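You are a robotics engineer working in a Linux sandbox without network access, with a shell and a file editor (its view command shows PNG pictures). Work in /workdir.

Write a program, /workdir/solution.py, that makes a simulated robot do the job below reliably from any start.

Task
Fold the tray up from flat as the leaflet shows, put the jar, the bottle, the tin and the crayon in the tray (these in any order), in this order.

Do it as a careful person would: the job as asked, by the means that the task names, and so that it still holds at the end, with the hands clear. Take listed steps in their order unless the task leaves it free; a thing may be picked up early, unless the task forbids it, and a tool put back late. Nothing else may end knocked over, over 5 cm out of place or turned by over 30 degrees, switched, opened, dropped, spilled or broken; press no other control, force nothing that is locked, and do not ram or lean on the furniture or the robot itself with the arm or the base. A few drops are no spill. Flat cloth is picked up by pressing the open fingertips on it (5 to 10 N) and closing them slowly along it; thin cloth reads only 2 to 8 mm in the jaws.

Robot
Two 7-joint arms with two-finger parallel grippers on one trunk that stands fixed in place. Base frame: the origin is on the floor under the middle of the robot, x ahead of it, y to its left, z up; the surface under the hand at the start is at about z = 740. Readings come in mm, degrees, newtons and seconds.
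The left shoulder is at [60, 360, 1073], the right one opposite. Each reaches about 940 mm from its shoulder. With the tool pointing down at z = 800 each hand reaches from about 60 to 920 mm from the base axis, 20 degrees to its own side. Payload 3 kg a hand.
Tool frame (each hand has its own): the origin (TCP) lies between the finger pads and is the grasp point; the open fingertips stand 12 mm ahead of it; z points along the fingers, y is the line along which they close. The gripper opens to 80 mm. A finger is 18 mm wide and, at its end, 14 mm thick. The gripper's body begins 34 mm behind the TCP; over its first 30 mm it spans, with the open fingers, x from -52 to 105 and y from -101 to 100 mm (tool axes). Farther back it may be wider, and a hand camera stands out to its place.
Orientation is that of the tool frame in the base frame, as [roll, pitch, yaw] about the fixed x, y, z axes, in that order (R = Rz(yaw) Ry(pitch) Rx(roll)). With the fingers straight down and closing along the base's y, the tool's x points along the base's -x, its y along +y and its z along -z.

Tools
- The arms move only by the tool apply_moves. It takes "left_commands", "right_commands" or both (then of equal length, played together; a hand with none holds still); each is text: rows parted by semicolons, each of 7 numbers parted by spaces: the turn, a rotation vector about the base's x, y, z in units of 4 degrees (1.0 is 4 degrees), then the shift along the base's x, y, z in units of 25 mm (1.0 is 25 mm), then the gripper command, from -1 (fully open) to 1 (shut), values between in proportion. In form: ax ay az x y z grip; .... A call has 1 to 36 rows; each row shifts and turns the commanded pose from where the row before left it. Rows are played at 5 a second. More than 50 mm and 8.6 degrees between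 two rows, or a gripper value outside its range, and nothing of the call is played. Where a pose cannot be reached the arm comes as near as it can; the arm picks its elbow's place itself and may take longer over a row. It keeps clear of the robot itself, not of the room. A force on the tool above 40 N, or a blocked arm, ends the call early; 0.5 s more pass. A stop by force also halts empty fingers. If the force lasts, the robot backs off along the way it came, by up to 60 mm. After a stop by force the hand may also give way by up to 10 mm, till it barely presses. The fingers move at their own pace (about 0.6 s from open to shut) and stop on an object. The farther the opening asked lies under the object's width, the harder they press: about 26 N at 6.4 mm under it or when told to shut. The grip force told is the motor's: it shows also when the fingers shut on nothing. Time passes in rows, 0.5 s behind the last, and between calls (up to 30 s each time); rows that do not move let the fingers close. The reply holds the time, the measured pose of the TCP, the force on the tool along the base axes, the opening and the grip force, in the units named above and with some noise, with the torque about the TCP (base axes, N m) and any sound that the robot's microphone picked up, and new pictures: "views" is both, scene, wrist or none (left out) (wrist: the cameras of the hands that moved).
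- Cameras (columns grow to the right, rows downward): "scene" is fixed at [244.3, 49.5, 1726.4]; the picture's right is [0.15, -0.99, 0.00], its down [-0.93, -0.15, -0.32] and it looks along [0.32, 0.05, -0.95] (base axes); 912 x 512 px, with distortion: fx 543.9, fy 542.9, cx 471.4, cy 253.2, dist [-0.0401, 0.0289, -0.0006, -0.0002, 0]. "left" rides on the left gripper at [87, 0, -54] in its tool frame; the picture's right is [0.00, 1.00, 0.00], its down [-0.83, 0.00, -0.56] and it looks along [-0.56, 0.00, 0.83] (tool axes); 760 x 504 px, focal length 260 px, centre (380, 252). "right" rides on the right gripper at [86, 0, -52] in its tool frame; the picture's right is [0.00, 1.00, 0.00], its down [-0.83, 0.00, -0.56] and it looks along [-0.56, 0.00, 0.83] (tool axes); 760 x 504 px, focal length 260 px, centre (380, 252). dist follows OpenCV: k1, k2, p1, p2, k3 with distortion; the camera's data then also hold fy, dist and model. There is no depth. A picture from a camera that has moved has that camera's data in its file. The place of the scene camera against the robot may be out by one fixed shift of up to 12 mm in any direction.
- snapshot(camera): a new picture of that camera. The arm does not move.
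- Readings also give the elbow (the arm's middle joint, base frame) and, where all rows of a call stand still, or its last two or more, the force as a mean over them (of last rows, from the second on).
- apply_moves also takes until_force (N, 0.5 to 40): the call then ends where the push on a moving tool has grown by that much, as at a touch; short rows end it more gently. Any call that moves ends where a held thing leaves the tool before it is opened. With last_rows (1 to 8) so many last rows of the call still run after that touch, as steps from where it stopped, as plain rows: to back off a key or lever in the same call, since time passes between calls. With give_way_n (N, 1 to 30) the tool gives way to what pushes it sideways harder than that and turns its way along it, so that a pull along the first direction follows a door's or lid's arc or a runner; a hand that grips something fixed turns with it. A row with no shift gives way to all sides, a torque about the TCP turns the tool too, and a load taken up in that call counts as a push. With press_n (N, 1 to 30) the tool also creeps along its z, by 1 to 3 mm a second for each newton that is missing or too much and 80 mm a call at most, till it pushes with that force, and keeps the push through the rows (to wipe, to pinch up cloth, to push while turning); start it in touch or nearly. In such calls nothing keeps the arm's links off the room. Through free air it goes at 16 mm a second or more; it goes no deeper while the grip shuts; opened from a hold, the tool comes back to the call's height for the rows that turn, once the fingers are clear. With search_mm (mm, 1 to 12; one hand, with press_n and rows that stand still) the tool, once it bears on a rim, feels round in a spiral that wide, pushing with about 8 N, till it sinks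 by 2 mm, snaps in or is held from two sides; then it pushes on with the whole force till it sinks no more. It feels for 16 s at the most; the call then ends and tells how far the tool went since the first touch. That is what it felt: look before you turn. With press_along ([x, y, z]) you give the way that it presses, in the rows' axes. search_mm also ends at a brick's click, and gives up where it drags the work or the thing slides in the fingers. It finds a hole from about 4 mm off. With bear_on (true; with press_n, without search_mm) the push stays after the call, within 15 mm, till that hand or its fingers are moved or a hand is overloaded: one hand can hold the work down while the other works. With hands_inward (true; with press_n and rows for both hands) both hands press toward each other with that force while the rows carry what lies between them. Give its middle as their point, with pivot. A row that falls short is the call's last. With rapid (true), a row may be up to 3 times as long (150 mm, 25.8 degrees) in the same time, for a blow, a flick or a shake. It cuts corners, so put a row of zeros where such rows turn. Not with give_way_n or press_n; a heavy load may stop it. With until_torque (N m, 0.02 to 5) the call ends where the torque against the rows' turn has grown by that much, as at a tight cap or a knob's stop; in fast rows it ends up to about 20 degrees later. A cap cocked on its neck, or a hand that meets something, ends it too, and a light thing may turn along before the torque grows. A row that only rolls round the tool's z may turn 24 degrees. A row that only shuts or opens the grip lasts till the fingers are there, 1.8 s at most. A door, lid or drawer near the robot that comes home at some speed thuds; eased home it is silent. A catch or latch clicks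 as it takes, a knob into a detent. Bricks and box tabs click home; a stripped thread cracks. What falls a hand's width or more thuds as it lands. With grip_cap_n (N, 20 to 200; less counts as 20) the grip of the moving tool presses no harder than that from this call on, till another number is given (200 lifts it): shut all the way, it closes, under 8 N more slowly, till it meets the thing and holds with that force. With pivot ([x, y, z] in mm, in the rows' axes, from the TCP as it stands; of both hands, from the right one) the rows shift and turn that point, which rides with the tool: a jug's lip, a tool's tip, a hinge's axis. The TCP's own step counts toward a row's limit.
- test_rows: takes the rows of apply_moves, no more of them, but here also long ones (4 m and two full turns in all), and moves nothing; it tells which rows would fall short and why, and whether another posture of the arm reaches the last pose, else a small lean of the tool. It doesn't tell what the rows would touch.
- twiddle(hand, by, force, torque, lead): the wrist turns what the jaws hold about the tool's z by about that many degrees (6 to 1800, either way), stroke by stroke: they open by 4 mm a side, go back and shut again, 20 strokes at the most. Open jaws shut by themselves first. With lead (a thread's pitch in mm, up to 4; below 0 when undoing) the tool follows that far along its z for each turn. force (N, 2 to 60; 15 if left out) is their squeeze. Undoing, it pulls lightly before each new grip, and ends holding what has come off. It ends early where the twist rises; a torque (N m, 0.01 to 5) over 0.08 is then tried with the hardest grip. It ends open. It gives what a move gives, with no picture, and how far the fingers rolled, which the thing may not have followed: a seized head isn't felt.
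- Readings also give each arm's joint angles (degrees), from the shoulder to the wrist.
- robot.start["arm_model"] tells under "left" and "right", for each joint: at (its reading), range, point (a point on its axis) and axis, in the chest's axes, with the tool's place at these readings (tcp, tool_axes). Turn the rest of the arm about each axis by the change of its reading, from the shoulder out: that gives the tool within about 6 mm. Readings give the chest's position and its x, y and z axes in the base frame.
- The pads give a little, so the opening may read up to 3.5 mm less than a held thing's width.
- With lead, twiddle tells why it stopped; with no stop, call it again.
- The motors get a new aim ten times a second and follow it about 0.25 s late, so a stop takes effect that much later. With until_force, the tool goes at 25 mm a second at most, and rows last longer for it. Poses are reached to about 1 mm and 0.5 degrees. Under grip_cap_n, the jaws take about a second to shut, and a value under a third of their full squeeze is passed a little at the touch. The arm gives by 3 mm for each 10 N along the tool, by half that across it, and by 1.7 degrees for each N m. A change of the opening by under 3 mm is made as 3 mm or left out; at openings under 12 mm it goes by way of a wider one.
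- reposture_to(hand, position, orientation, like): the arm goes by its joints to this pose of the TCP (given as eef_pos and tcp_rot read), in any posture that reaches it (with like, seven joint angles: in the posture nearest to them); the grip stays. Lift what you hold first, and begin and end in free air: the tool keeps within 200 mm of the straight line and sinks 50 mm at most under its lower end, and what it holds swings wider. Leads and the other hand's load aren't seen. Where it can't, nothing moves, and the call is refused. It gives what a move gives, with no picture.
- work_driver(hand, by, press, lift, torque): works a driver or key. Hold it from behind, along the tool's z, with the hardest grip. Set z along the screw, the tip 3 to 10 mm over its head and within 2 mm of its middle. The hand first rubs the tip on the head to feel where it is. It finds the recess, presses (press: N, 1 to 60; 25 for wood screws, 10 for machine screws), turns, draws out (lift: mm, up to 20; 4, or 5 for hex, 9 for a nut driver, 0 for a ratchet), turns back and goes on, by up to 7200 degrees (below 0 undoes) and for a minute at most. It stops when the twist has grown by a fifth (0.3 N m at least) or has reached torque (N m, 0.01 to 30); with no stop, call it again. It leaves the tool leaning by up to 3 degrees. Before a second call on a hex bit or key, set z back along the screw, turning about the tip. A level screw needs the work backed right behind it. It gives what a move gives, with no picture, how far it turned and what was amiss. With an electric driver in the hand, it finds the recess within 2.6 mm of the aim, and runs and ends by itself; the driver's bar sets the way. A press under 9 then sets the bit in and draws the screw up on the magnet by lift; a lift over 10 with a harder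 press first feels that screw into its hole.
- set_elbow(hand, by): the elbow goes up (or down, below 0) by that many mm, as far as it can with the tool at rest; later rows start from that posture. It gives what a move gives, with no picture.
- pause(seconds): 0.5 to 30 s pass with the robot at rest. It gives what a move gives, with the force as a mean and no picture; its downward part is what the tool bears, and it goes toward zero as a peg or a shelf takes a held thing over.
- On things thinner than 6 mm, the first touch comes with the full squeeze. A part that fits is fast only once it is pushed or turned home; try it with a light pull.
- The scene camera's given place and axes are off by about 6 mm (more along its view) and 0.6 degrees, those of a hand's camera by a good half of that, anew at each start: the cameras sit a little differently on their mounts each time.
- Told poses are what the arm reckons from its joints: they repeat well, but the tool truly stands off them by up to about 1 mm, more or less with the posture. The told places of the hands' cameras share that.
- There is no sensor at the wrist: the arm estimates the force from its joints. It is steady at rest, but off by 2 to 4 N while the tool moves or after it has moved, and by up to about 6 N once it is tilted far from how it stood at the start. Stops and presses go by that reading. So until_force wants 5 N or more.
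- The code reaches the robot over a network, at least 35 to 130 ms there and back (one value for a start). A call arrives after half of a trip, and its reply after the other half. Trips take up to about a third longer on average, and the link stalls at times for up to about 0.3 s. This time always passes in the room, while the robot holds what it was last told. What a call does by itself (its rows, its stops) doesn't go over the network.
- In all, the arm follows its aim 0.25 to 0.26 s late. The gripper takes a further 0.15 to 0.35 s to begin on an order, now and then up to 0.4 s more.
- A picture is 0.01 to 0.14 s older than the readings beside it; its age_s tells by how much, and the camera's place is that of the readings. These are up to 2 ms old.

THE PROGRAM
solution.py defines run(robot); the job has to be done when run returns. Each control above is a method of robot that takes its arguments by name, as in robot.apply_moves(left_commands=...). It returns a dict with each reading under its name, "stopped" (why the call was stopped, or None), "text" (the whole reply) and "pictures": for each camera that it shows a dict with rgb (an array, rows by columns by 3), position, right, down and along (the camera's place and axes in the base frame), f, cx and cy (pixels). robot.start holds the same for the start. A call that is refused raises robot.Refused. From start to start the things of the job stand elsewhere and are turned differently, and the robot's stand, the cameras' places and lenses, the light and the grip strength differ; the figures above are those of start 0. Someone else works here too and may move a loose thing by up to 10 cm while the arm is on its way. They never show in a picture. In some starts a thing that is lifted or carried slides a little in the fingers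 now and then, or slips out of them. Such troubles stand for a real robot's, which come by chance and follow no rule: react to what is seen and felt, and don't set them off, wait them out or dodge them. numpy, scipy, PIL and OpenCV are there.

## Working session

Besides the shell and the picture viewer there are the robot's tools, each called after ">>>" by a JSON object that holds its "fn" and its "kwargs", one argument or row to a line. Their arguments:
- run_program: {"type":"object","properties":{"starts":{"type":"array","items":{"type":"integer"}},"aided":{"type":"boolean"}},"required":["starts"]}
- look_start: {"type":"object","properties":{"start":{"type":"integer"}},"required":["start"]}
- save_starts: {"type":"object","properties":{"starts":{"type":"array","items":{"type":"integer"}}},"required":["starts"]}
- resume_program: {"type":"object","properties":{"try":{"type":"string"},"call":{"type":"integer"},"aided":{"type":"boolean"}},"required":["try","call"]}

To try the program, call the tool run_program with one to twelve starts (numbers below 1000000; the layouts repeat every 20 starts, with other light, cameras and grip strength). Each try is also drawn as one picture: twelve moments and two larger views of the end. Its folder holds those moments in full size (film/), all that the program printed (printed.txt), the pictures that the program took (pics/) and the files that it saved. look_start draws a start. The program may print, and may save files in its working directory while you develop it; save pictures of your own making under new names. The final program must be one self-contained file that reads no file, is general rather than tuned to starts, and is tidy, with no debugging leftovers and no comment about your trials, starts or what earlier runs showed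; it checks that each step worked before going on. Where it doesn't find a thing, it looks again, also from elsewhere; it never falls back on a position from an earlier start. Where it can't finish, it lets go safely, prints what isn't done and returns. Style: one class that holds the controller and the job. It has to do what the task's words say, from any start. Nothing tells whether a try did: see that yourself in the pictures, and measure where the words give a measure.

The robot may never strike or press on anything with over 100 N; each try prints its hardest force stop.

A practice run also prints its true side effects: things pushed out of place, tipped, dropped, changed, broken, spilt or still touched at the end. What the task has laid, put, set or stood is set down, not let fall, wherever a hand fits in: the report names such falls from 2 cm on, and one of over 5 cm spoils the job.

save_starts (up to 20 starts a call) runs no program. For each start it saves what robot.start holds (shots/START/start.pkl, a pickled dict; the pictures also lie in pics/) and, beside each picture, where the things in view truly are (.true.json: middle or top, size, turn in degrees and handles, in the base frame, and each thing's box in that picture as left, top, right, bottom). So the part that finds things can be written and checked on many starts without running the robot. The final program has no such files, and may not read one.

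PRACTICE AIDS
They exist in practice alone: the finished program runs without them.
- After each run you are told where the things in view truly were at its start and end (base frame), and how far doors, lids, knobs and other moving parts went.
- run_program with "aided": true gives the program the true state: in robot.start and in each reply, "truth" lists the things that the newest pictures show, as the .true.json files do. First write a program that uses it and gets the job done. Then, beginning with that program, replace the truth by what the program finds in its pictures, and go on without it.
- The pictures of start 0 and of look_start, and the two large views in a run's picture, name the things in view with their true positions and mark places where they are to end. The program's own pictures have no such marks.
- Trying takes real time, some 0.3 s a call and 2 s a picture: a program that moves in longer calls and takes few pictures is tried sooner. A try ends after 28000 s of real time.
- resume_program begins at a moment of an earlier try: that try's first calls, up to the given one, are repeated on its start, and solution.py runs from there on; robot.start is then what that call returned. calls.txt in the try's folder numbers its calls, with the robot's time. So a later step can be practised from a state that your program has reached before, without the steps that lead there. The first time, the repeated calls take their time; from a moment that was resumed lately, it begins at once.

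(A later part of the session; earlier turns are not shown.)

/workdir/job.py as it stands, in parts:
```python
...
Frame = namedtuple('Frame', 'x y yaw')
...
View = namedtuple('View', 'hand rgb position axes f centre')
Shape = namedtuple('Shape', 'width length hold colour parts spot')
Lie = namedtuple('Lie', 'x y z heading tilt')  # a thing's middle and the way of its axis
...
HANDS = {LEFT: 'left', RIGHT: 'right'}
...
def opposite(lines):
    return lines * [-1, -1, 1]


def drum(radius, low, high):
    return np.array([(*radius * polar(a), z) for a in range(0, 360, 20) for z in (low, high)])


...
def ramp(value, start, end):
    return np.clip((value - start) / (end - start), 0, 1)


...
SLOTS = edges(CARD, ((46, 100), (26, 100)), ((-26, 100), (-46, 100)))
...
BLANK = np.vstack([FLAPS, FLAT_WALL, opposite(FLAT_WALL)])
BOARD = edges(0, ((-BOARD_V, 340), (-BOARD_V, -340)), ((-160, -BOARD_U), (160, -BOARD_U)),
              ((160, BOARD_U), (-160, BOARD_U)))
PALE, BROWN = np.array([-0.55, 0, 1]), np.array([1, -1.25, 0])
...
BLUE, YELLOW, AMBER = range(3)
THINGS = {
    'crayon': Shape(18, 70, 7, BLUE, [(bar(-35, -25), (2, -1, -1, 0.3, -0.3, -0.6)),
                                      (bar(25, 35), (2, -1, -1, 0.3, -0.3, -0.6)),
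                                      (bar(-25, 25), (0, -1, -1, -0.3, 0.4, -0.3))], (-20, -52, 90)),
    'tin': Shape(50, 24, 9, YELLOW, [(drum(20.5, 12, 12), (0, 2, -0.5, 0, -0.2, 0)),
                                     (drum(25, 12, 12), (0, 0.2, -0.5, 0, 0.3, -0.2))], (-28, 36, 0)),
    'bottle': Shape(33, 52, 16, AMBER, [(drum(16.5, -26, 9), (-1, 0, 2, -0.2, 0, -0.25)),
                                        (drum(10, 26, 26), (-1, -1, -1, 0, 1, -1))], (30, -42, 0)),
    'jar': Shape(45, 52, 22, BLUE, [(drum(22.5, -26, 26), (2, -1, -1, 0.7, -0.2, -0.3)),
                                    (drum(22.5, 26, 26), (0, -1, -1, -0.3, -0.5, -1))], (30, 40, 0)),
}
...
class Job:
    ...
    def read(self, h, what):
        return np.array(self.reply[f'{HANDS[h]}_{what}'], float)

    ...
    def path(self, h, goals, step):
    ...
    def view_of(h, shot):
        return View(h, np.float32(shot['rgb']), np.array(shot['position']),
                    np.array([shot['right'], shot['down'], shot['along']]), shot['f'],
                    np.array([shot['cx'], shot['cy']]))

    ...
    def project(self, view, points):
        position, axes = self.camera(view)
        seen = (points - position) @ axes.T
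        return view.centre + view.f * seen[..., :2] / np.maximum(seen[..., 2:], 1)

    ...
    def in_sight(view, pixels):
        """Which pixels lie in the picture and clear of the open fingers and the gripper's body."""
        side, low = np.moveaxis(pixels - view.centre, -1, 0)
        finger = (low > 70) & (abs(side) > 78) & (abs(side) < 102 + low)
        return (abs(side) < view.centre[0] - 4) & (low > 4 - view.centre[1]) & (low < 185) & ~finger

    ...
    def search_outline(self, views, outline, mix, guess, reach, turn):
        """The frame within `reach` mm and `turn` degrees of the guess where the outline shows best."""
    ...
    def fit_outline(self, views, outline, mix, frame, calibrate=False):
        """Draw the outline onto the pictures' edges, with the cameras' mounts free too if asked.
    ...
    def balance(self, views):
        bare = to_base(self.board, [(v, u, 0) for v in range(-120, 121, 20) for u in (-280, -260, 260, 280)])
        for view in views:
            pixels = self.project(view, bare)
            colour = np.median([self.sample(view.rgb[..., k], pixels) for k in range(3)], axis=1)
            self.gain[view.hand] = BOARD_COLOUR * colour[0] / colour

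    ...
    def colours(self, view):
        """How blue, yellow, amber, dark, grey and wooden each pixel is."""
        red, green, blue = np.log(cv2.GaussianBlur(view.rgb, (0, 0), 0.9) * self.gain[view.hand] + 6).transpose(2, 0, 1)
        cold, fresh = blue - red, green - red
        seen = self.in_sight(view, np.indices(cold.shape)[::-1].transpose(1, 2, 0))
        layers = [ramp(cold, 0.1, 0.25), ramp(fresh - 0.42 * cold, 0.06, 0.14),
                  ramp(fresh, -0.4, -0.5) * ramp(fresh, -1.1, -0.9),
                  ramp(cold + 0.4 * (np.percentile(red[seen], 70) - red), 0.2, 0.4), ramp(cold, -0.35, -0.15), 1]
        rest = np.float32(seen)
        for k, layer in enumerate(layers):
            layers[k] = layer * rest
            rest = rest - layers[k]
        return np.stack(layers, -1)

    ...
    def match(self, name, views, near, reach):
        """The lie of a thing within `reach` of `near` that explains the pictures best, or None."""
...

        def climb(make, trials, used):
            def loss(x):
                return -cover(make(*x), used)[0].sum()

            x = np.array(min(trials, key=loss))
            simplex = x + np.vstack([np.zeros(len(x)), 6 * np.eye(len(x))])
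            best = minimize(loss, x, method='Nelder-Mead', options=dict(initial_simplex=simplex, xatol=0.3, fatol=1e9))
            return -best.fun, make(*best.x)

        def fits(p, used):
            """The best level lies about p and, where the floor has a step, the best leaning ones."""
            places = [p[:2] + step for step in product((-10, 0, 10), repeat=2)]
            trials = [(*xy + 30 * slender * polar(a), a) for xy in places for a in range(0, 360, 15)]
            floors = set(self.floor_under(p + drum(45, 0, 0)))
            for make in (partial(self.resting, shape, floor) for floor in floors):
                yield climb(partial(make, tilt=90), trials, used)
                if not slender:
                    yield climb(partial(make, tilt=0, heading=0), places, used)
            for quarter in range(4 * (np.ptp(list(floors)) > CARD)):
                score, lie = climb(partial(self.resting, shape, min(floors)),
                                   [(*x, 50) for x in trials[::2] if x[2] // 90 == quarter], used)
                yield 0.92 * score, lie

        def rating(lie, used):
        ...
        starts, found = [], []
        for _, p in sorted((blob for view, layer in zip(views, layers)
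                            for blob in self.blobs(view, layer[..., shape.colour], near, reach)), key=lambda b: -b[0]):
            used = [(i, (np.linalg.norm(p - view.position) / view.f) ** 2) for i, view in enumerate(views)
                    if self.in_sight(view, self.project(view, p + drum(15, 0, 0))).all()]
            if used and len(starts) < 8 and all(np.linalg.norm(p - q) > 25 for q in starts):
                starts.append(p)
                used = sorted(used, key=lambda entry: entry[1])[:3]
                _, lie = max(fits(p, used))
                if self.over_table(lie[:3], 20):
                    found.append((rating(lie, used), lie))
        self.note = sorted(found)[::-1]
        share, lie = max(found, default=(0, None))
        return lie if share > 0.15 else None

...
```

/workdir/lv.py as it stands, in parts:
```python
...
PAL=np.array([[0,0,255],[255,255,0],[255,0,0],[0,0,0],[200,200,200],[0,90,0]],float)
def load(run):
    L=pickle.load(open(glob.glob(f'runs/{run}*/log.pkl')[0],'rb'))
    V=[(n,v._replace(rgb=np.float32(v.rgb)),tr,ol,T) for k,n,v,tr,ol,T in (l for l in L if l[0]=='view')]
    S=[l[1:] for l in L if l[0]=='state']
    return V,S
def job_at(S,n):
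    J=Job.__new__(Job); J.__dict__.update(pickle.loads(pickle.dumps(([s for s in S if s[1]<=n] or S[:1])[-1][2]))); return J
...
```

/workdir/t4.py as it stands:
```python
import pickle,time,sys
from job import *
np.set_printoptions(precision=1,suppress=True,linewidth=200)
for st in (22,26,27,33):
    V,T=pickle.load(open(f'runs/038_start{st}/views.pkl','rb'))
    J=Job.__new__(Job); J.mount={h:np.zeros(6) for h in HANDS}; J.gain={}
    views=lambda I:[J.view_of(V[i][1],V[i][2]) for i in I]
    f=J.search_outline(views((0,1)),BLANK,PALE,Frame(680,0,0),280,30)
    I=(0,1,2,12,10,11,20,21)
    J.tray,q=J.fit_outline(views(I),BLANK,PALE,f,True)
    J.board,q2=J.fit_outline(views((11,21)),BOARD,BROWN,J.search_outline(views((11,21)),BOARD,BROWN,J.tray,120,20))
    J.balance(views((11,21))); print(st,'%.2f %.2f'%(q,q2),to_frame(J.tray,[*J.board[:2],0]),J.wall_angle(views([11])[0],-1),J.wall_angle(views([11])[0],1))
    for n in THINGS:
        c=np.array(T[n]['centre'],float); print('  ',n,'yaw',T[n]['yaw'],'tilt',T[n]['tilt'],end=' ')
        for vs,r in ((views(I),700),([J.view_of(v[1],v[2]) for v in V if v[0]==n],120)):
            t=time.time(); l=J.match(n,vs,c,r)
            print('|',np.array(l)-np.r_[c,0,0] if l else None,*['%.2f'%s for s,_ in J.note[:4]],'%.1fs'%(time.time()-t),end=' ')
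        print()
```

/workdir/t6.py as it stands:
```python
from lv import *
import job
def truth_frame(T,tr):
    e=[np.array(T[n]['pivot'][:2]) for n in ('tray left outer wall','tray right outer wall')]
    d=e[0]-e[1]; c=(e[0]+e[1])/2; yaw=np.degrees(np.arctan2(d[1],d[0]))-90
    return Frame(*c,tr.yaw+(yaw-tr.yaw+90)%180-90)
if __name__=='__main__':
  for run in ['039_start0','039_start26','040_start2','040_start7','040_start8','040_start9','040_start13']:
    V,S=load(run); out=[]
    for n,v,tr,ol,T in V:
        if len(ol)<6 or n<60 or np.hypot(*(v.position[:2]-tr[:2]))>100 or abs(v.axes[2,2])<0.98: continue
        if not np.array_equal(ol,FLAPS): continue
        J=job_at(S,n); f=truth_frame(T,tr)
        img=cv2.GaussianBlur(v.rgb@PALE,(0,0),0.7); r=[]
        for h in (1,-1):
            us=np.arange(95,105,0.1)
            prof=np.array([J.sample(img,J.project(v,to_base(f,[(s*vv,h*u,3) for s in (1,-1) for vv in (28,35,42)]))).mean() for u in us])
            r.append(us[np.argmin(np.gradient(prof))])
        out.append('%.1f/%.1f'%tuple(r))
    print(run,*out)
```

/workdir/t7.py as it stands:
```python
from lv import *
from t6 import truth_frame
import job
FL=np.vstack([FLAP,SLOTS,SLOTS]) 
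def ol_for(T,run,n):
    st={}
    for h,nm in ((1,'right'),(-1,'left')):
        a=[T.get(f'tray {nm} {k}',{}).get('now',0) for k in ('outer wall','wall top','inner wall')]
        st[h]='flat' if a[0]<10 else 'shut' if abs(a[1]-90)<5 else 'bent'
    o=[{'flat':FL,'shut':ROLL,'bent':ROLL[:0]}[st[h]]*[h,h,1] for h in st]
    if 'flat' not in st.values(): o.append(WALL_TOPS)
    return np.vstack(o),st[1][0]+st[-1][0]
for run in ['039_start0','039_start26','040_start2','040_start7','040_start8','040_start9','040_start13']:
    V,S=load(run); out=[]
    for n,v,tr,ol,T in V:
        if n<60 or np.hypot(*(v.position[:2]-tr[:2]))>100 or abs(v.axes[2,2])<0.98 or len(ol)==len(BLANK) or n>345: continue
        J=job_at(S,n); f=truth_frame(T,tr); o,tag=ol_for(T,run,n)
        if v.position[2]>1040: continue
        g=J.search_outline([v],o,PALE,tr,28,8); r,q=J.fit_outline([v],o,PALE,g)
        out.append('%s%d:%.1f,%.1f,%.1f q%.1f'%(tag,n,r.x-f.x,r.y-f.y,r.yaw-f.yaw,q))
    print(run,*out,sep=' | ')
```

View /workdir/tmp/m.jpg

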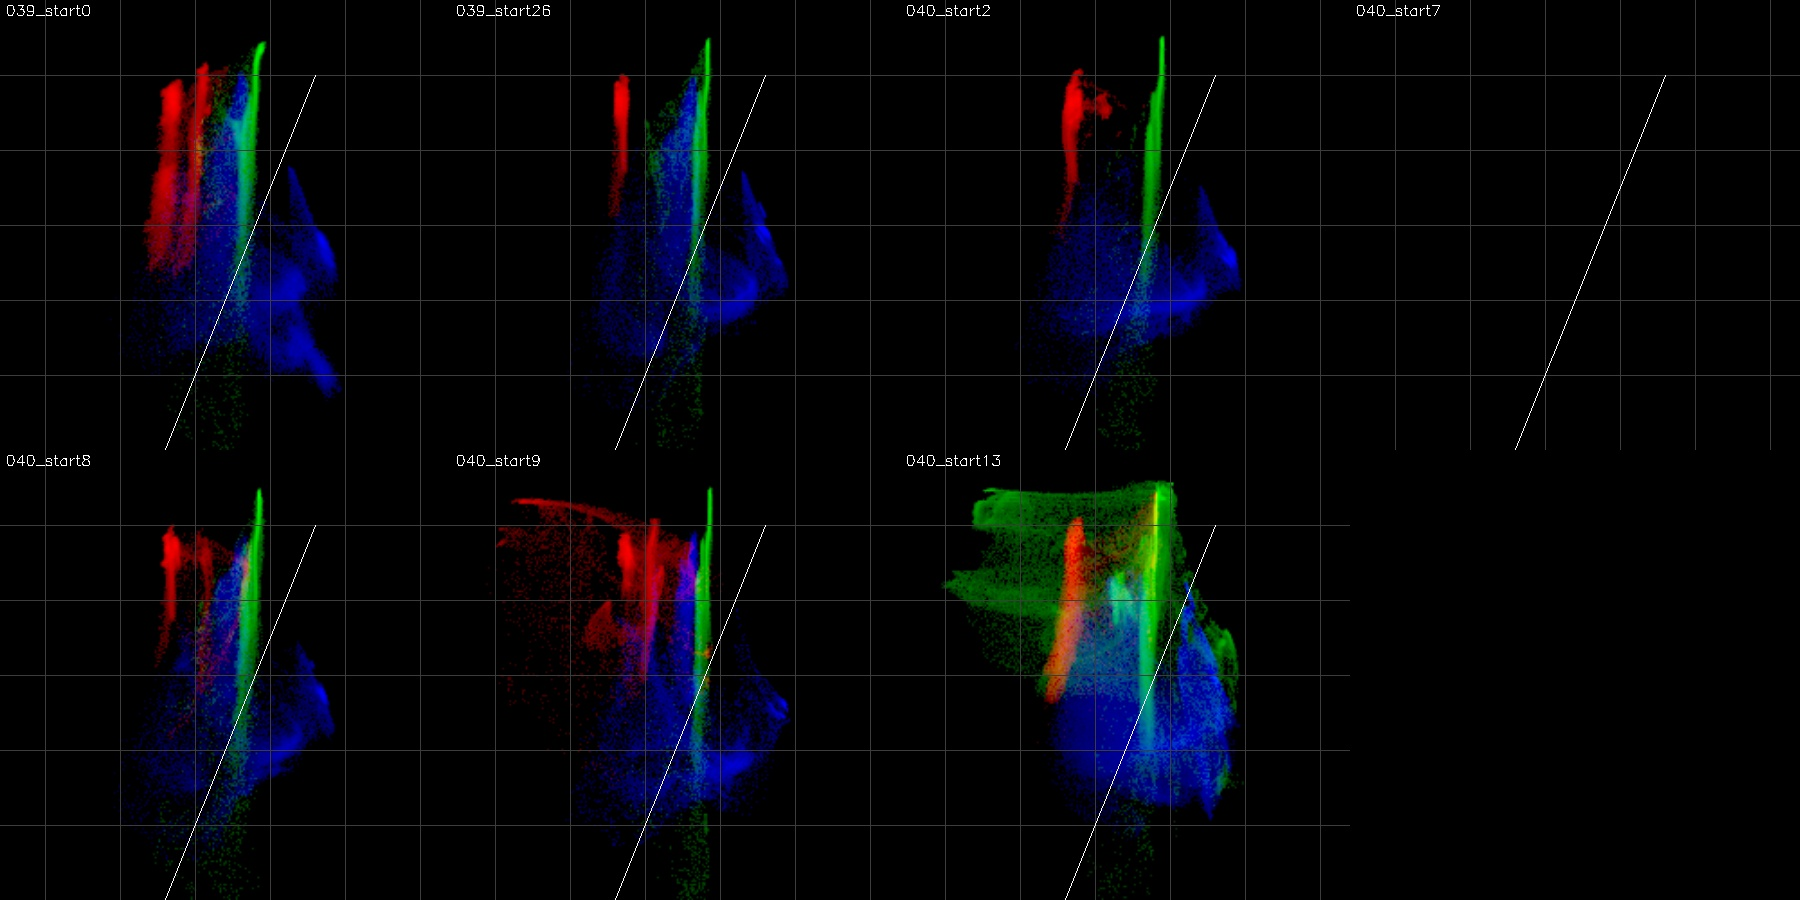

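```bash
cd /workdir && cat > t9.py <<'EOF'
from lv import *
from t6 import truth_frame
np.set_printoptions(precision=2,suppress=True,linewidth=200)
B2=np.vstack([BLANK,SLOTS,opposite(SLOTS)])
for run in ['040_start8','040_start7','039_start26','040_start13','040_start2']:
    V,S=load(run); J=job_at(S,100); print(run,J.mount)
    sv=V[:8]; T={}
    for x in sv: T.update(x[4])
    f=truth_frame(T,Frame(0,0,0)); 
    for n,v,tr,ol,_ in sv:
        r,q=J.fit_outline([v],B2,PALE,f); print('  ',n,v.hand,np.round(v.position-np.r_[f[:2],758]),np.array(r)-f,'%.2f'%q)
    J.mount={h:np.zeros(6) for h in HANDS}
    r,q=J.fit_outline([x[1] for x in sv],B2,PALE,f,True); print('  recal',np.array(r)-f,q,J.mount)
EOF
python3 t9.py
```

```text
040_start8 {1: array([ 0.57, -0.32, -1.78,  0.01,  0.04,  0.43]), -1: array([ 5.27, -2.26, -6.63, -0.  , -0.15, -0.05])}
   4 1 [-310.  288.  326.] [-0.23 -1.83  0.03] 1.00
   6 -1 [-309. -152.  324.] [ 0.66 -0.73  0.04] 1.00
   10 1 [-244.  356.  306.] [ 0.78 -3.4   0.03] 1.00
   12 -1 [-272. -343.  305.] [ 0.52 -0.66 -0.07] 1.00
   15 1 [-19. 194. 236.] [ 0.35 -1.23 -0.01] 0.99
   18 1 [ -0.  -5. 271.] [ 0.19 -2.51 -0.12] 0.99
   22 -1 [ -35. -200.  235.] [ 0.47 -1.73 -0.05] 0.99
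   25 -1 [  0.  -4. 269.] [ 0.37 -1.29 -0.01] 1.00
  recal [ 0.32 -1.58 -0.03] 0.992412746585736 {1: array([ 0.32, -0.27, -1.72,  0.01,  0.07,  0.44]), -1: array([ 5.39, -2.24, -6.63, -0.  , -0.17, -0.05])}
040_start7 {1: array([-0.83,  2.17,  0.2 , -0.29, -0.08,  0.18]), -1: array([ 1.21,  6.72,  2.61, -0.07, -0.28,  0.04])}
   4 1 [-311.  127.  326.] [ 0.12  0.2  -0.09] 1.00
   6 -1 [-313. -314.  323.] [-0.17  1.26 -0.15] 1.00
   10 1 [-258.  361.  307.] [-0.4  -0.2  -0.05] 1.00
   12 -1 [-285. -339.  304.] [-0.31  0.77 -0.16] 1.00
   15 1 [-32. 200. 236.] [ 0.05  0.25 -0.04] 0.99
   18 1 [-12.   2. 271.] [ 0.    0.48 -0.07] 1.00
   22 -1 [ -46. -196.  234.] [-0.18  0.03 -0.15] 0.99
   25 -1 [-10.   2. 269.] [-0.22  1.49 -0.13] 1.00
  recal [-0.17  0.5  -0.11] 0.9901065449010654 {1: array([-0.83,  2.07,  0.2 , -0.3 , -0.08,  0.17]), -1: array([ 1.37,  6.85,  2.63, -0.06, -0.29,  0.03])}
039_start26 {1: array([ 3.3 ,  0.84,  0.07, -0.01,  0.08, -0.19]), -1: array([ 4.39,  1.2 ,  3.85,  0.47, -0.4 , -0.2 ])}
   4 1 [-367.  162.  326.] [ 0.92 -0.3   0.08] 1.00
   6 -1 [-366. -279.  324.] [ 1.55 -0.13  0.21] 1.00
   10 1 [-260.  346.  307.] [ 0.91 -1.    0.13] 1.00
   12 -1 [-256. -354.  306.] [ 0.83 -0.62  0.18] 0.99
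   15 1 [-28. 194. 236.] [1.01 0.43 0.18] 0.99
   18 1 [  0.  -2. 271.] [ 0.84 -0.39  0.15] 1.00
   22 -1 [ -25. -200.  235.] [ 1.25 -0.89  0.11] 0.99
   25 -1 [  1.  -4. 270.] [ 0.97 -1.14  0.16] 0.99
  recal [ 1.03 -0.56  0.15] 0.9961270333075135 {1: array([ 3.55,  1.04,  0.48, -0.  ,  0.05, -0.17]), -1: array([ 4.09,  1.2 ,  3.8 ,  0.47, -0.37, -0.19])}
040_start13 {1: array([-0.99, -0.03,  1.74, -0.14, -0.06, -0.05]), -1: array([ 0.43, -0.19, -4.53,  0.16, -0.38, -0.13])}
   4 1 [-220.   87.  326.] [-0.45 -0.55 -0.28] 1.00
   6 -1 [-220. -353.  325.] [-0.67 -1.12 -0.23] 1.00
   10 1 [-255.  356.  307.] [-0.22 -1.45 -0.24] 1.00
   12 -1 [-272. -344.  306.] [ 0.12  0.01 -0.19] 1.00
   15 1 [-27. 198. 236.] [-0.29 -0.87 -0.24] 0.99
   18 1 [ -5.   1. 271.] [-0.41 -0.7  -0.29] 1.00
   22 -1 [ -37. -196.  235.] [-0.28 -1.5  -0.27] 0.99
   25 -1 [ -5.  -0. 270.] [-0.55 -0.98 -0.21] 1.00
  recal [-0.36 -0.91 -0.25] 0.9977711738484398 {1: array([-0.94, -0.07,  1.75, -0.15, -0.06, -0.05]), -1: array([ 0.32, -0.02, -4.49,  0.18, -0.37, -0.14])}
040_start2 {1: array([ 2.26,  2.9 , -0.35, -0.09, -0.07, -0.12]), -1: array([ 0.54,  0.05,  4.04,  0.18, -0.69, -0.38])}
   4 1 [-212.  145.  326.] [-0.09 -0.14  0.08] 1.00
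   6 -1 [-211. -295.  325.] [-0.41  0.35  0.01] 1.00
   10 1 [-264.  351.  306.] [-0.11 -0.53  0.07] 1.00
   12 -1 [-267. -349.  305.] [0.24 1.03 0.02] 1.00
   15 1 [-33. 197. 236.] [ 0.05 -0.1   0.12] 0.99
   18 1 [ -7.   0. 272.] [-0.03 -0.29  0.1 ] 1.00
   22 -1 [ -35. -196.  235.] [-0.01  0.02  0.05] 0.99
   25 -1 [ -6.  -0. 270.] [-0.13  0.15  0.09] 1.00
  recal [-0.06 -0.01  0.08] 0.9970523212969786 {1: array([ 2.3 ,  2.83, -0.31, -0.1 , -0.07, -0.13]), -1: array([ 0.56, -0.02,  4.04,  0.17, -0.71, -0.38])}
```

```bash
cd /workdir && sed -i 's/FLAP,SLOTS,SLOTS/FLAP,SLOTS/' t7.py && python3 t7.py | grep -E "start(8|2 )" 
cat > t10.py <<'EOF'
"""standing vs lying margins for the jar on logged views"""
from lv import *
import job,sys
from multiprocessing import Pool
def cases():
    C=[]
    for run in ['039_start0','039_start26','040_start2','040_start7','040_start8','040_start9','040_start13']:
        V,S=load(run); J=job_at(S,100); T={}
        for x in V[:8]: T.update(x[4])
        c=np.array(T['jar']['centre']); C.append((run+' sv',J,[x[1] for x in V[:8]],c,T['jar']['tilt']))
        near=[x for x in V[8:] if np.linalg.norm(x[1].position-c)<260 and x[4]['jar']['centre']==T['jar']['centre'] and J.in_sight(x[1],J.project(x[1],c+drum(30,0,0))).all()]
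        for x in near[:6]: C.append((f'{run} {x[0]}',J,[x[1]],c,T['jar']['tilt']))
        for a,b in list(zip(near,near[1:]))[:6]:
            if b[0]-a[0]==3 and abs(a[1].position[2]-b[1].position[2])<2: C.append((f'{run} {a[0]}+',J,[a[1],b[1]],c,T['jar']['tilt']))
    for st in (22,26,27,33):
        V,T=pickle.load(open(f'runs/038_start{st}/views.pkl','rb'))
        J=Job.__new__(Job); J.mount={h:np.zeros(6) for h in HANDS}; J.gain={}
        views=lambda I:[J.view_of(V[i][1],V[i][2]) for i in I]
        f=J.search_outline(views((0,1)),BLANK,PALE,Frame(680,0,0),280,30); I=(0,1,2,12,10,11,20,21)
        J.tray,q=J.fit_outline(views(I),BLANK,PALE,f,True)
        J.board,q2=J.fit_outline(views((11,21)),BOARD,BROWN,J.search_outline(views((11,21)),BOARD,BROWN,J.tray,120,20)); J.balance(views((11,21)))
        c=np.array(T['jar']['centre'],float)
        C.append((f'{st} sv',J,views(I),c,T['jar']['tilt'])); C.append((f'{st} +',J,[J.view_of(v[1],v[2]) for v in V if v[0]=='jar'],c,T['jar']['tilt']))
    return C
def one(a):
    tag,J,vs,c,t=a; l=J.match('jar',vs,c,120)
    if not l: return f'{tag} none'
    F=[f for f in J.allfits if np.hypot(*f[1][:2]-c[:2])<40]; up=max([s for s,q in F if q.tilt==0],default=0); ly=max([s for s,q in F if q.tilt!=0],default=0)
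    return '%-18s t%2d -> t%2.0f err %4.1f q%.2f lying/standing %.2f'%(tag,t,l.tilt,np.linalg.norm(l[:3]-c),J.note[0][0],ly/max(up,1))
if __name__=='__main__':
    if not os.path.exists('tmp/cases.pkl'): pickle.dump(cases(),open('tmp/cases.pkl','wb'))
    with Pool(6) as p: print(*p.map(one,pickle.load(open('tmp/cases.pkl','rb'))),sep='\n')
EOF
python3 - <<'EOF'
s=open('/workdir/job.py').read()
s=s.replace("""                _, lie = max(fits(p, used))
""","""                F = list(fits(p, used)); self.allfits = getattr(self, 'allfits', []) + F
                _, lie = max(F)
""")
s=s.replace("""        seen = self.in_sight(view, np.indices(cold.shape)[::-1].transpose(1, 2, 0))
""","""        seen = self.in_sight(view, np.indices(cold.shape)[::-1].transpose(1, 2, 0))
        dim = np.percentile(red[seen], 70) - red
""")
s=s.replace("""                  ramp(cold + 0.4 * (np.percentile(red[seen], 70) - red), 0.2, 0.4), ramp(cold, -0.35, -0.15), 1]""",
"""                  np.maximum(ramp(cold + 0.4 * dim, 0.2, 0.4), ramp(dim, 1.05, 1.3)), ramp(cold, -0.35, -0.15), 1]""")
open('/workdir/job.py','w').write(s)
EOF
nproc; OMP_NUM_THREADS=1 python3 t10.py
```

```text
040_start2 | ff81:0.2,-0.1,-0.0 q1.0 | ff101:0.3,-0.4,0.2 q1.0 | ff112:0.5,-0.6,0.2 q1.0 | ff127:-0.1,-0.3,0.1 q0.9 | ff132:-0.3,-0.3,0.1 q1.0 | ff153:0.5,-0.4,-0.0 q1.0 | ff158:0.5,-0.6,-0.0 q1.0 | ff183:0.2,-0.5,-0.0 q1.0 | ff188:0.4,0.4,-0.0 q1.0 | ff214:0.0,0.2,-0.0 q1.0 | ff225:0.0,-0.5,-0.0 q1.0 | sf255:0.3,-0.9,-0.1 q1.0 | sf260:-0.5,0.7,0.0 q1.0 | sb295:1.5,0.7,-0.0 q0.6 | sb310:1.5,0.7,-0.0 q0.6 | sb325:1.5,1.0,-0.0 q0.6
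040_start8 | ff108:0.3,-1.0,0.2 q1.0 | ff131:0.3,-1.5,0.1 q1.0 | ff142:0.4,-1.2,0.1 q1.0 | ff157:0.2,-1.2,0.0 q1.0 | ff162:0.5,-1.0,0.0 q1.0 | ff183:0.6,-1.0,-0.1 q1.0 | ff188:0.1,-2.7,-0.2 q0.9 | ff214:-0.0,-2.6,-0.2 q0.9 | ff219:0.7,-0.7,-0.1 q1.0 | ff245:0.8,-0.8,-0.1 q1.0 | ff256:0.2,-2.6,-0.2 q0.8 | bf289:-0.2,-10.4,-0.2 q0.8 | bf304:0.2,-10.0,-0.4 q0.8 | bf319:-0.4,-9.9,-0.2 q0.8
2
039_start0 sv      t 0 -> t 0 err  3.2 q0.33 lying/standing 0.67
039_start0 70      t 0 -> t90 err 30.4 q0.66 lying/standing 0.67
039_start0 85      t 0 -> t90 err 13.1 q0.69 lying/standing 0.95
039_start0 88      t 0 -> t90 err  6.4 q0.67 lying/standing 0.95
039_start0 85+     t 0 -> t 0 err  1.6 q0.61 lying/standing 0.85
039_start26 sv     t 0 -> t 0 err 21.7 q0.39 lying/standing 0.98
040_start2 sv      t 0 -> t 0 err  1.7 q0.67 lying/standing 0.87
040_start7 sv      t90 -> t90 err  3.0 q0.63 lying/standing 1.37
040_start7 447     t90 -> t90 err  2.3 q0.67 lying/standing 1.30
040_start7 450     t90 -> t90 err  2.4 q0.72 lying/standing 1.30
040_start7 453     t90 -> t90 err  1.6 q0.76 lying/standing 1.21
040_start7 447+    t90 -> t90 err  1.8 q0.68 lying/standing 1.52
040_start8 sv      t 0 -> t 0 err  2.6 q0.50 lying/standing 0.83
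040_start9 sv      t 0 -> t 0 err 28.8 q0.63 lying/standing 0.76
040_start13 sv     t 0 -> t 0 err  2.8 q0.64 lying/standing 0.87
040_start13 116    t 0 -> t 0 err  0.8 q0.73 lying/standing 0.87
040_start13 119    t 0 -> t90 err 13.5 q0.36 lying/standing 2.18
040_start13 413    t 0 -> t90 err  8.5 q0.66 lying/standing 1.00
040_start13 416    t 0 -> t90 err 13.7 q0.33 lying/standing 2.66
040_start13 440    t 0 -> t90 err  8.1 q0.66 lying/standing 1.00
040_start13 443    t 0 -> t90 err 14.5 q0.33 lying/standing 2.59
040_start13 116+   t 0 -> t90 err  7.7 q0.41 lying/standing 1.12
040_start13 413+   t 0 -> t90 err  7.3 q0.38 lying/standing 1.15
040_start13 440+   t 0 -> t90 err  7.5 q0.38 lying/standing 1.15
22 sv              t 0 -> t 0 err  2.8 q0.68 lying/standing 0.85
22 +               t 0 -> t 0 err  0.6 q0.66 lying/standing 0.85
26 sv              t 0 -> t 0 err 31.6 q0.48 lying/standing 0.98
26 +               t 0 -> t 0 err  2.5 q0.56 lying/standing 0.98
27 sv              t90 -> t90 err  1.6 q0.63 lying/standing 2.36
27 +               t90 -> t90 err  3.2 q0.66 lying/standing 1.45
33 sv              t 0 -> t 0 err  1.6 q0.65 lying/standing 0.82
33 +               t 0 -> t 0 err  1.0 q0.60 lying/standing 0.82
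```

```bash
cd /workdir && python3 - <<'EOF'
s=open('t10.py').read()
s=s.replace("tag,J,vs,c,t=a;","tag,J,vs,c,t=a; J.allfits=[];").replace("near[:6]","near[:4]+near[6:12]").replace("list(zip(near,near[1:]))[:6]","list(zip(near,near[1:]))[:12]")
open('t10.py','w').write(s)
EOF
rm tmp/cases.pkl; OMP_NUM_THREADS=1 python3 t10.py | grep -v "start7\|^22\|^27\|^33"
cat > t11.py <<'EOF'
from lv import *
C=pickle.load(open('tmp/cases.pkl','rb')); ims=[]
for tag,J,vs,c,t in C:
    if tag in sys.argv[1:]:
        vs=sorted([v for v in vs if J.in_sight(v,J.project(v,c+drum(15,0,0))).all()],key=lambda v:np.linalg.norm(v.position-c))[:3]
        for v in vs:
            d=np.linalg.norm(v.position-c); R=int(60*260/d); p=tuple(map(float,J.project(v,c)))
            im=np.vstack([cv2.resize(cv2.getRectSubPix(np.uint8(np.clip(i,0,255)),(2*R,2*R),p),(150,150)) for i in (v.rgb,J.colours(v)@PAL)])
            cv2.putText(im,tag[4:],(3,12),0,0.4,(255,0,0)); ims.append(im)
cv2.imwrite('tmp/m.jpg',np.hstack(ims)[...,::-1])
EOF
python3 t11.py "039_start0 70" "039_start0 85" "039_start0 88" "040_start13 119" "26 sv" "040_start9 sv" "040_start13 511" "040_start7 450"
```

```text
039_start0 sv      t 0 -> t 0 err  3.2 q0.33 lying/standing 0.67
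039_start0 70      t 0 -> t90 err 30.4 q0.66 lying/standing 1.19
039_start0 85      t 0 -> t90 err 13.1 q0.69 lying/standing 0.95
039_start0 88      t 0 -> t90 err  6.4 q0.67 lying/standing 1.03
039_start0 85+     t 0 -> t 0 err  1.6 q0.61 lying/standing 0.85
039_start26 sv     t 0 -> t 0 err 21.7 q0.39 lying/standing 0.98
040_start2 sv      t 0 -> t 0 err  1.7 q0.67 lying/standing 0.87
040_start8 sv      t 0 -> t 0 err  2.6 q0.50 lying/standing 0.83
040_start9 sv      t 0 -> t 0 err 28.8 q0.63 lying/standing 0.76
040_start13 sv     t 0 -> t 0 err  2.8 q0.64 lying/standing 0.87
040_start13 116    t 0 -> t 0 err  0.8 q0.73 lying/standing 0.96
040_start13 119    t 0 -> t90 err 13.5 q0.36 lying/standing 2.18
040_start13 413    t 0 -> t90 err  8.5 q0.66 lying/standing 1.00
040_start13 416    t 0 -> t90 err 13.7 q0.33 lying/standing 2.66
040_start13 505    t 0 -> t 0 err  3.0 q0.64 lying/standing 0.83
040_start13 508    t 0 -> t90 err 16.2 q0.59 lying/standing 1.03
040_start13 511    t 0 -> t 0 err  1.3 q0.63 lying/standing 0.98
040_start13 521    t 0 -> t 0 err  2.3 q0.63 lying/standing 0.84
040_start13 524    t 0 -> t90 err 15.6 q0.59 lying/standing 1.04
040_start13 527    t 0 -> t90 err 14.6 q0.58 lying/standing 1.10
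040_start13 116+   t 0 -> t90 err  7.7 q0.41 lying/standing 1.12
040_start13 413+   t 0 -> t90 err  7.3 q0.38 lying/standing 1.15
040_start13 440+   t 0 -> t90 err  7.5 q0.38 lying/standing 1.14
040_start13 505+   t 0 -> t 0 err  1.1 q0.56 lying/standing 0.86
040_start13 521+   t 0 -> t 0 err  1.5 q0.55 lying/standing 0.86
26 sv              t 0 -> t 0 err 31.6 q0.48 lying/standing 0.98
26 +               t 0 -> t 0 err  2.5 q0.56 lying/standing 0.80
```

View /workdir/tmp/m.jpg

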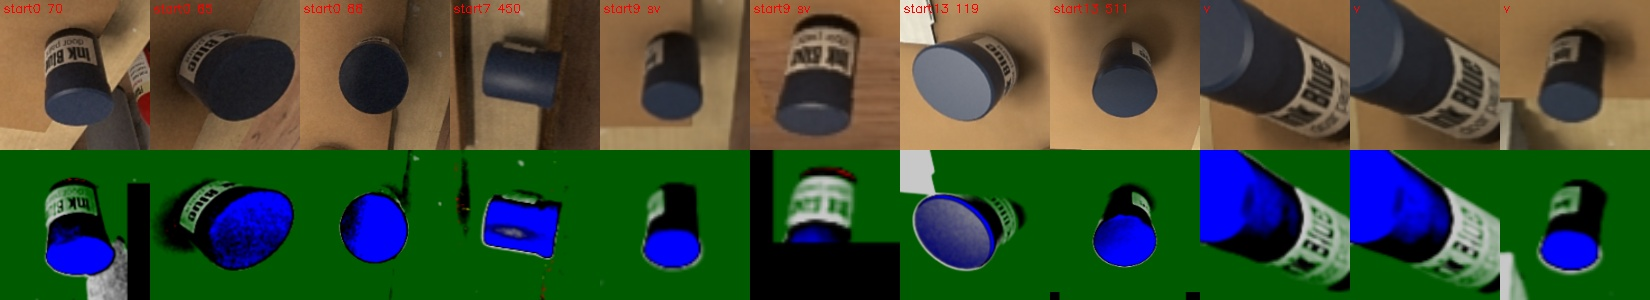

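```bash
cd /workdir && python3 - <<'EOF'
s=open('/workdir/job.py').read()
s=s.replace("""    'jar': Shape(45, 52, 22, BLUE, [(drum(22.5, -26, 26), (2, -1, -1, 0.7, -0.2, -0.3)),
                                    (drum(22.5, 26, 26), (0, -1, -1, -0.3, -0.5, -1))], (30, 40, 0)),""",
"""    'jar': Shape(45, 52, 22, BLUE, [(drum(22.5, -26, 26), (1, -1, -1, 0.8, 0.15, -0.25)),
                                    (drum(22.5, 10, 26), (1, -1, -1, 0.1, -0.5, -1))], (30, 40, 0)),""")
s=s.replace("ramp(cold, 0.1, 0.25), ramp(fresh","ramp(cold, 0.05, 0.18), ramp(fresh")
open('/workdir/job.py','w').write(s)
EOF
OMP_NUM_THREADS=1 python3 t10.py
```

```text
039_start0 sv      t 0 -> t 0 err  2.4 q0.28 lying/standing 0.68
039_start0 70      t 0 -> t 0 err  2.5 q0.37 lying/standing 0.81
039_start0 85      t 0 -> t 0 err  2.2 q0.44 lying/standing 0.84
039_start0 88      t 0 -> t 0 err  2.0 q0.41 lying/standing 0.92
039_start0 85+     t 0 -> t 0 err  1.4 q0.42 lying/standing 0.74
039_start26 sv     t 0 -> t 0 err  0.3 q0.33 lying/standing 0.82
040_start2 sv      t 0 -> t 0 err  1.5 q0.44 lying/standing 0.89
040_start7 sv      t90 -> t 0 err 19.2 q0.27 lying/standing 2.42
040_start7 447     t90 -> t 0 err 12.4 q0.29 lying/standing 0.94
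040_start7 450     t90 -> t 0 err 15.3 q0.25 lying/standing 0.83
040_start7 453     t90 -> t 0 err  7.8 q0.37 lying/standing 0.90
040_start7 447+    t90 -> t 0 err 12.2 q0.25 lying/standing 0.84
040_start8 sv      t 0 -> t 0 err  2.3 q0.35 lying/standing 0.86
040_start9 sv      t 0 -> t 0 err  2.7 q0.21 lying/standing 0.60
040_start13 sv     t 0 -> t 0 err  2.6 q0.40 lying/standing 0.81
040_start13 116    t 0 -> t 0 err  0.3 q0.39 lying/standing 0.47
040_start13 119    t 0 -> t 0 err  0.8 q0.27 lying/standing 0.74
040_start13 413    t 0 -> t 0 err  1.0 q0.42 lying/standing 0.58
040_start13 416    t 0 -> t 0 err  0.6 q0.26 lying/standing 0.70
040_start13 505    t 0 -> t 0 err  2.0 q0.41 lying/standing 0.98
040_start13 508    t 0 -> t 0 err  0.8 q0.32 lying/standing 0.78
040_start13 511    t 0 -> t 0 err  1.3 q0.41 lying/standing 0.86
040_start13 521    t 0 -> t 0 err  1.7 q0.40 lying/standing 0.97
040_start13 524    t 0 -> t 0 err  1.5 q0.32 lying/standing 0.78
040_start13 527    t 0 -> t 0 err  0.9 q0.37 lying/standing 0.67
040_start13 116+   t 0 -> t 0 err  0.4 q0.31 lying/standing 0.39
040_start13 413+   t 0 -> t 0 err  0.5 q0.32 lying/standing 0.34
040_start13 440+   t 0 -> t 0 err  0.5 q0.32 lying/standing 0.33
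040_start13 505+   t 0 -> t 0 err  1.4 q0.36 lying/standing 0.59
040_start13 521+   t 0 -> t 0 err  1.4 q0.36 lying/standing 0.57
22 sv              t 0 -> t 0 err  3.1 q0.44 lying/standing 0.83
22 +               t 0 -> t 0 err  1.9 q0.43 lying/standing 0.75
26 sv              t 0 -> t 0 err  0.3 q0.34 lying/standing 0.82
26 +               t 0 -> t 0 err  2.5 q0.38 lying/standing 0.77
27 sv              t90 -> t 0 err 19.8 q0.26 lying/standing 1.90
27 +               t90 -> t 0 err 14.7 q0.25 lying/standing 0.82
33 sv              t 0 -> t 0 err  1.6 q0.41 lying/standing 0.82
33 +               t 0 -> t 0 err  1.5 q0.39 lying/standing 0.50
```

```bash
cd /workdir && cat > t12.py <<'EOF'
from t10 import *
import job
from multiprocessing import Pool
C=pickle.load(open('tmp/cases.pkl','rb'))
C=[c for c in C if not any(k in c[0] for k in ('413','440','416','521','524','33 ','start2 ','start8 '))]
def one2(a):
    w,(tag,J,vs,c,t)=a; job.THINGS['jar']=job.THINGS['jar']._replace(parts=[(drum(22.5,-26,26),w[0]),(drum(22.5,w[2],26),w[1])])
    J.allfits=[]; l=J.match('jar',vs,c,120)
    F=[f for f in J.allfits if np.hypot(*f[1][:2]-c[:2])<40]; up=max([s for s,q in F if q.tilt==0],default=0); ly=max([s for s,q in F if q.tilt!=0],default=0)
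    return ly/max(up,1),(np.linalg.norm(l[:3]-c) if l else 99),J.note[0][0]
if __name__=='__main__':
  with Pool(2) as p:
    for w in [((2,-1,-1,1,0.2,-0.25),(0,-1,-1,0,-0.6,-1),10),((1.5,-1,-1,1,0.3,-0.3),(0,-1,-1,0,-0.8,-1),10),((1.5,-1,-1,1,0.4,-0.5),(0,-1,-1,-0.2,-1,-1),10),((1.5,-1,-1,1,0.3,-0.3),(0,-1,-1,-0.3,-0.8,-1.5),20)]:
        R=p.map(one2,[(w,c) for c in C]); print(w)
        for lie in (0,90): print('  ',lie,*['%.2f/%.0f/%.1f'%r for r,c in zip(R,C) if c[4]==lie])
EOF
OMP_NUM_THREADS=1 python3 t12.py
```

```text
((2, -1, -1, 1, 0.2, -0.25), (0, -1, -1, 0, -0.6, -1), 10)
   0 0.67/3/0.5 0.90/41/0.8 0.84/2/0.8 1.01/6/0.7 0.87/1/0.8 0.83/2/0.6 0.71/3/0.4 0.88/2/0.7 0.91/0/0.7 1.08/15/0.5 1.01/4/0.8 0.94/1/0.6 0.96/1/0.8 0.92/1/0.7 0.82/0/0.6 0.77/1/0.7 0.89/2/0.8 0.77/2/0.8 0.81/0/0.6 0.77/2/0.7
   90 3.95/2/0.7 1.35/2/0.8 1.52/2/0.8 1.15/7/0.9 1.49/2/0.8 2.25/2/0.7 1.44/3/0.8
((1.5, -1, -1, 1, 0.3, -0.3), (0, -1, -1, 0, -0.8, -1), 10)
   0 0.58/2/0.3 1.00/41/0.5 0.81/2/0.6 1.00/2/0.4 0.79/1/0.5 0.81/2/0.4 0.68/3/0.3 0.85/2/0.4 0.87/1/0.3 1.24/17/0.3 1.03/4/0.5 0.92/1/0.3 0.98/1/0.5 0.90/1/0.5 0.65/1/0.3 0.60/1/0.4 0.85/3/0.5 0.76/2/0.5 0.80/1/0.4 0.75/2/0.4
   90 5.91/2/0.4 1.81/2/0.4 2.53/2/0.4 1.33/2/0.5 2.35/2/0.4 3.46/2/0.4 2.11/3/0.4
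((1.5, -1, -1, 1, 0.4, -0.5), (0, -1, -1, -0.2, -1, -1), 10)
   0 0.50/3/0.3 2.65/42/0.5 0.87/2/0.5 1.05/22/0.4 0.76/1/0.4 0.83/4/0.3 0.58/3/0.3 0.86/2/0.4 0.83/1/0.3 1.60/18/0.3 1.08/6/0.5 0.97/1/0.2 1.02/4/0.4 0.89/0/0.4 0.60/0/0.2 0.60/1/0.3 0.84/3/0.5 0.79/3/0.5 0.78/3/0.3 0.84/3/0.4
   90 1.37/2/0.4 2.34/2/0.4 4.59/2/0.4 1.39/2/0.5 3.69/2/0.4 5.95/2/0.4 3.26/3/0.4
((1.5, -1, -1, 1, 0.3, -0.3), (0, -1, -1, -0.3, -0.8, -1.5), 20)
   0 0.58/3/0.3 0.81/41/0.5 0.85/2/0.5 1.06/6/0.4 0.71/2/0.5 0.79/1/0.4 0.64/3/0.3 0.87/3/0.4 0.80/0/0.4 1.33/16/0.3 1.01/5/0.5 0.85/1/0.3 0.99/1/0.5 0.80/1/0.4 0.69/1/0.3 0.62/1/0.4 0.82/2/0.5 0.78/1/0.5 0.82/0/0.4 0.73/3/0.4
   90 5.55/2/0.4 1.79/2/0.4 2.43/2/0.4 1.50/2/0.5 2.44/2/0.4 3.17/2/0.4 2.11/3/0.4
```

```bash
cd /workdir && python3 - <<'EOF'
s=open('/workdir/job.py').read()
s=s.replace("""[(drum(22.5, -26, 26), (1, -1, -1, 0.8, 0.15, -0.25)),
                                    (drum(22.5, 10, 26), (1, -1, -1, 0.1, -0.5, -1))]""","""[(drum(22.5, -26, 26), (1.5, -1, -1, 1, 0.3, -0.3)),
                                    (drum(22.5, 10, 26), (0, -1, -1, 0, -0.8, -1))]""")
s=s.replace("""        def climb(make, trials, used):
""","""        def climb(make, trials, used, odds=1.):
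""")
s=s.replace("            return -best.fun, make(*best.x)","            return -best.fun * odds, make(*best.x)")
s=s.replace("yield climb(partial(make, tilt=0, heading=0), places, used)","yield climb(partial(make, tilt=0, heading=0), places, used, shape.stands)")
s=s.replace("                if not slender:\n","                if shape.stands:\n")
s=s.replace("""                score, lie = climb(partial(self.resting, shape, min(floors)),
                                   [(*x, 50) for x in trials[::2] if x[2] // 90 == quarter], used)
                yield 0.92 * score, lie
""","""                leaning = [(*x, 50) for x in trials[::2] if x[2] // 90 == quarter]
                yield climb(partial(self.resting, shape, min(floors)), leaning, used, 0.92)
""")
s=s.replace("'width length hold colour parts spot'","'width length hold stands colour parts spot'")
s=s.replace("Shape(18, 70, 7, BLUE","Shape(18, 70, 7, 0, BLUE").replace("Shape(50, 24, 9, Y","Shape(50, 24, 9, 1, Y").replace("Shape(33, 52, 16, A","Shape(33, 52, 16, 1.1, A").replace("Shape(45, 52, 22, B","Shape(45, 52, 22, 1.25, B")
open('/workdir/job.py','w').write(s)
EOF
cat > t13.py <<'EOF'
"""replay the matcher on all logged close-up pairs: t13.py run..."""
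from lv import *
import job
from multiprocessing import Pool
def cases(run):
    V,S=load(run); J=job_at(S,100); C=[]
    for a,b in zip(V,V[1:]):
        if b[0]-a[0]<=4 and a[1].hand==b[1].hand and abs(a[1].position[2]-b[1].position[2])<2 and 100<np.linalg.norm(a[1].position-b[1].position)<135:
            T={**a[4],**b[4]}; mid=(a[1].position+b[1].position)/2; aim=mid+a[1].axes[2]*230
            name=min((n for n in THINGS if n in T),key=lambda n:np.linalg.norm(T[n]['centre']-aim))
            J=job_at(S,a[0]); J.tray=a[2]
            C.append((f'{run[4:]}#{a[0]}',name,J,[a[1],b[1]],T[name]))
    return C
def one(a):
    tag,name,J,vs,T=a; c=np.array(T['centre']); J.allfits=[]; l=J.match(name,vs,c,170)
    if not l: return name,f'{tag} NONE'
    e=np.linalg.norm(l[:3]-c); tl=l.tilt-90*(name=='crayon'); bad=e>3.5 or abs(abs(tl)-T['tilt'])>8
    return name,(f'[{tag} t{T["tilt"]}->{l.tilt:.0f} ' if bad else '')+'%.1f/%.2f'%(e,J.note[0][0])+']'*int(bad)
if __name__=='__main__':
    C=[c for r in sys.argv[1:] for c in cases(r)]
    if 'ONLY' in os.environ: C=[c for c in C if c[1]==os.environ['ONLY']]
    with Pool(2) as p: R=p.map(one,C)
    for n in THINGS: print(n,*[s for k,s in R if k==n])
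EOF
OMP_NUM_THREADS=1 python3 t13.py 039_start0 039_start26 040_start2 040_start7 040_start8 040_start9 040_start13; OMP_NUM_THREADS=1 python3 t4.py | cut -c1-200
```

```text
crayon 0.8/0.48 1.3/0.45 1.5/0.47 1.6/0.60 2.4/0.53 1.8/0.59 2.4/0.64 2.1/0.58 2.2/0.53 1.4/0.59 1.5/0.58 3.3/0.48 3.0/0.49 3.2/0.49 2.6/0.50 [start26#434 t90->90 3.7/0.47] [start26#468 t90->90 1.5/0.69] [start26#475 t90->90 5.6/0.39] [start26#526 t90->90 2.4/0.61] [start26#543 t90->90 1.3/0.69] [start26#550 t90->90 5.1/0.42] [start26#601 t90->90 2.5/0.62] [start26#618 t90->90 1.3/0.69] [start26#691 t90->90 2.5/0.62] [start7#323 t90->90 0.8/0.51] [start7#350 t90->90 0.9/0.50] 2.1/0.50 1.6/0.48 0.9/0.52 0.6/0.58 0.9/0.57
tin 1.5/0.60 1.8/0.59 2.1/0.46 1.4/0.41 0.7/0.65 0.5/0.65 0.6/0.66 1.1/0.66 0.9/0.64 1.7/0.47 1.7/0.55 0.7/0.63 0.7/0.63 2.4/0.38 2.3/0.40 1.9/0.39 0.4/0.62 0.6/0.62 0.3/0.57
bottle 2.7/0.34 2.3/0.46
jar 1.8/0.43 1.1/0.40 1.3/0.39 1.1/0.42 1.5/0.39 1.6/0.40 2.2/0.42 1.7/0.39
22 0.97 0.90 [  24.8    0.5 -758. ] 0.0 52.0
   crayon yaw 82.0 tilt 28 | [-2.2 -3.3  0.2 83.5 60.1] 0.40 0.16 0.05 2.4s | [-3.2 -2.7  0.3 84.8 60. ] 0.45 0.31 1.2s 
   tin yaw -21.0 tilt 0 | [1.7 1.8 0.  0.  0. ] 0.55 0.9s | [0.8 0.6 0.  0.  0. ] 0.62 0.8s 
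   bottle yaw -33.0 tilt 0 | [-0.7 -1.6  0.   0.   0. ] 0.56 -0.72 1.7s | [-4.2 -1.5  0.   0.   0. ] 0.42 0.3s 
   jar yaw 155.0 tilt 0 | [ 2.  -1.6  0.   0.   0. ] 0.53 0.53 -0.29 2.6s | [1.5 0.1 0.  0.  0. ] 0.53 0.7s 
26 0.99 0.77 [  25.     0.3 -758. ] 0.0 52.0
   crayon yaw -171.0 tilt 0 | [-0.7 -4.9  0.  15.6 90. ] 0.33 0.32 -0.02 -0.14 3.7s | [ 2.4 -1.1  0.   9.8 90. ] 0.50 0.47 1.3s 
   tin yaw -96.0 tilt 0 | [-0.7 -0.8  0.   0.   0. ] 0.56 1.3s | [-1.6  0.   0.   0.   0. ] 0.56 0.7s 
   bottle yaw 98.0 tilt 0 | [ 0.7 -0.7  0.   0.   0. ] 0.57 0.57 0.20 0.19 3.0s | [ 0.9 -1.5  0.   0.   0. ] 0.62 0.3s 
   jar yaw -35.0 tilt 0 | [-0.2  0.9  0.   0.   0. ] 0.37 0.32 3.6s | [-2.3  0.9  0.   0.   0. ] 0.44 0.6s 
27 0.99 0.76 [  25.2   -0.2 -758. ] 0.0 50.0
   crayon yaw 173.0 tilt 90 | [ -2.5   1.4  18.  172.4  90. ] 0.32 0.13 0.03 2.6s | [  1.9  -0.5   0.  172.2  90. ] 0.58 0.56 1.2s 
   tin yaw 26.0 tilt 0 | [0.3 0.  0.  0.  0. ] 0.57 0.8s | [-0.1  0.2  0.   0.   0. ] 0.63 0.7s 
   bottle yaw -102.0 tilt 0 | [ 1.9 -2.4  0.   0.   0. ] 0.27 0.12 -0.11 -0.20 2.1s | [ 0.5 -0.   0.   0.   0. ] 0.28 0.6s 
   jar yaw 177.0 tilt 90 | [ 0.3 -1.3  1.5 91.2 90. ] 0.43 0.31 0.7s | [-0.7 -2.2  1.5 85.3 90. ] 0.44 0.3s 
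33 0.97 0.70 [  24.7    1.8 -758. ] 0.0 0.5
   crayon yaw 13.0 tilt 0 | [  1.    2.    0.  193.4  90. ] 0.57 0.48 -0.02 -0.09 3.2s | [ 0.8  1.3  0.  13.3 90. ] 0.57 0.57 1.2s 
   tin yaw 81.0 tilt 41 | None 0.3s | [-0.9 -0.9  0.8 89.6 37.8] 0.44 0.7s 
   bottle yaw 142.0 tilt 0 | [-0.9 -1.   0.   0.   0. ] 0.31 1.7s | [-1.7 -0.6  0.   0.   0. ] 0.50 0.7s 
   jar yaw -171.0 tilt 0 | [ 1.5 -0.4  0.   0.   0. ] 0.46 0.46 0.46 -0.19 2.9s | [-0.7 -0.7  0.   0.   0. ] 0.45 0.3s 
```

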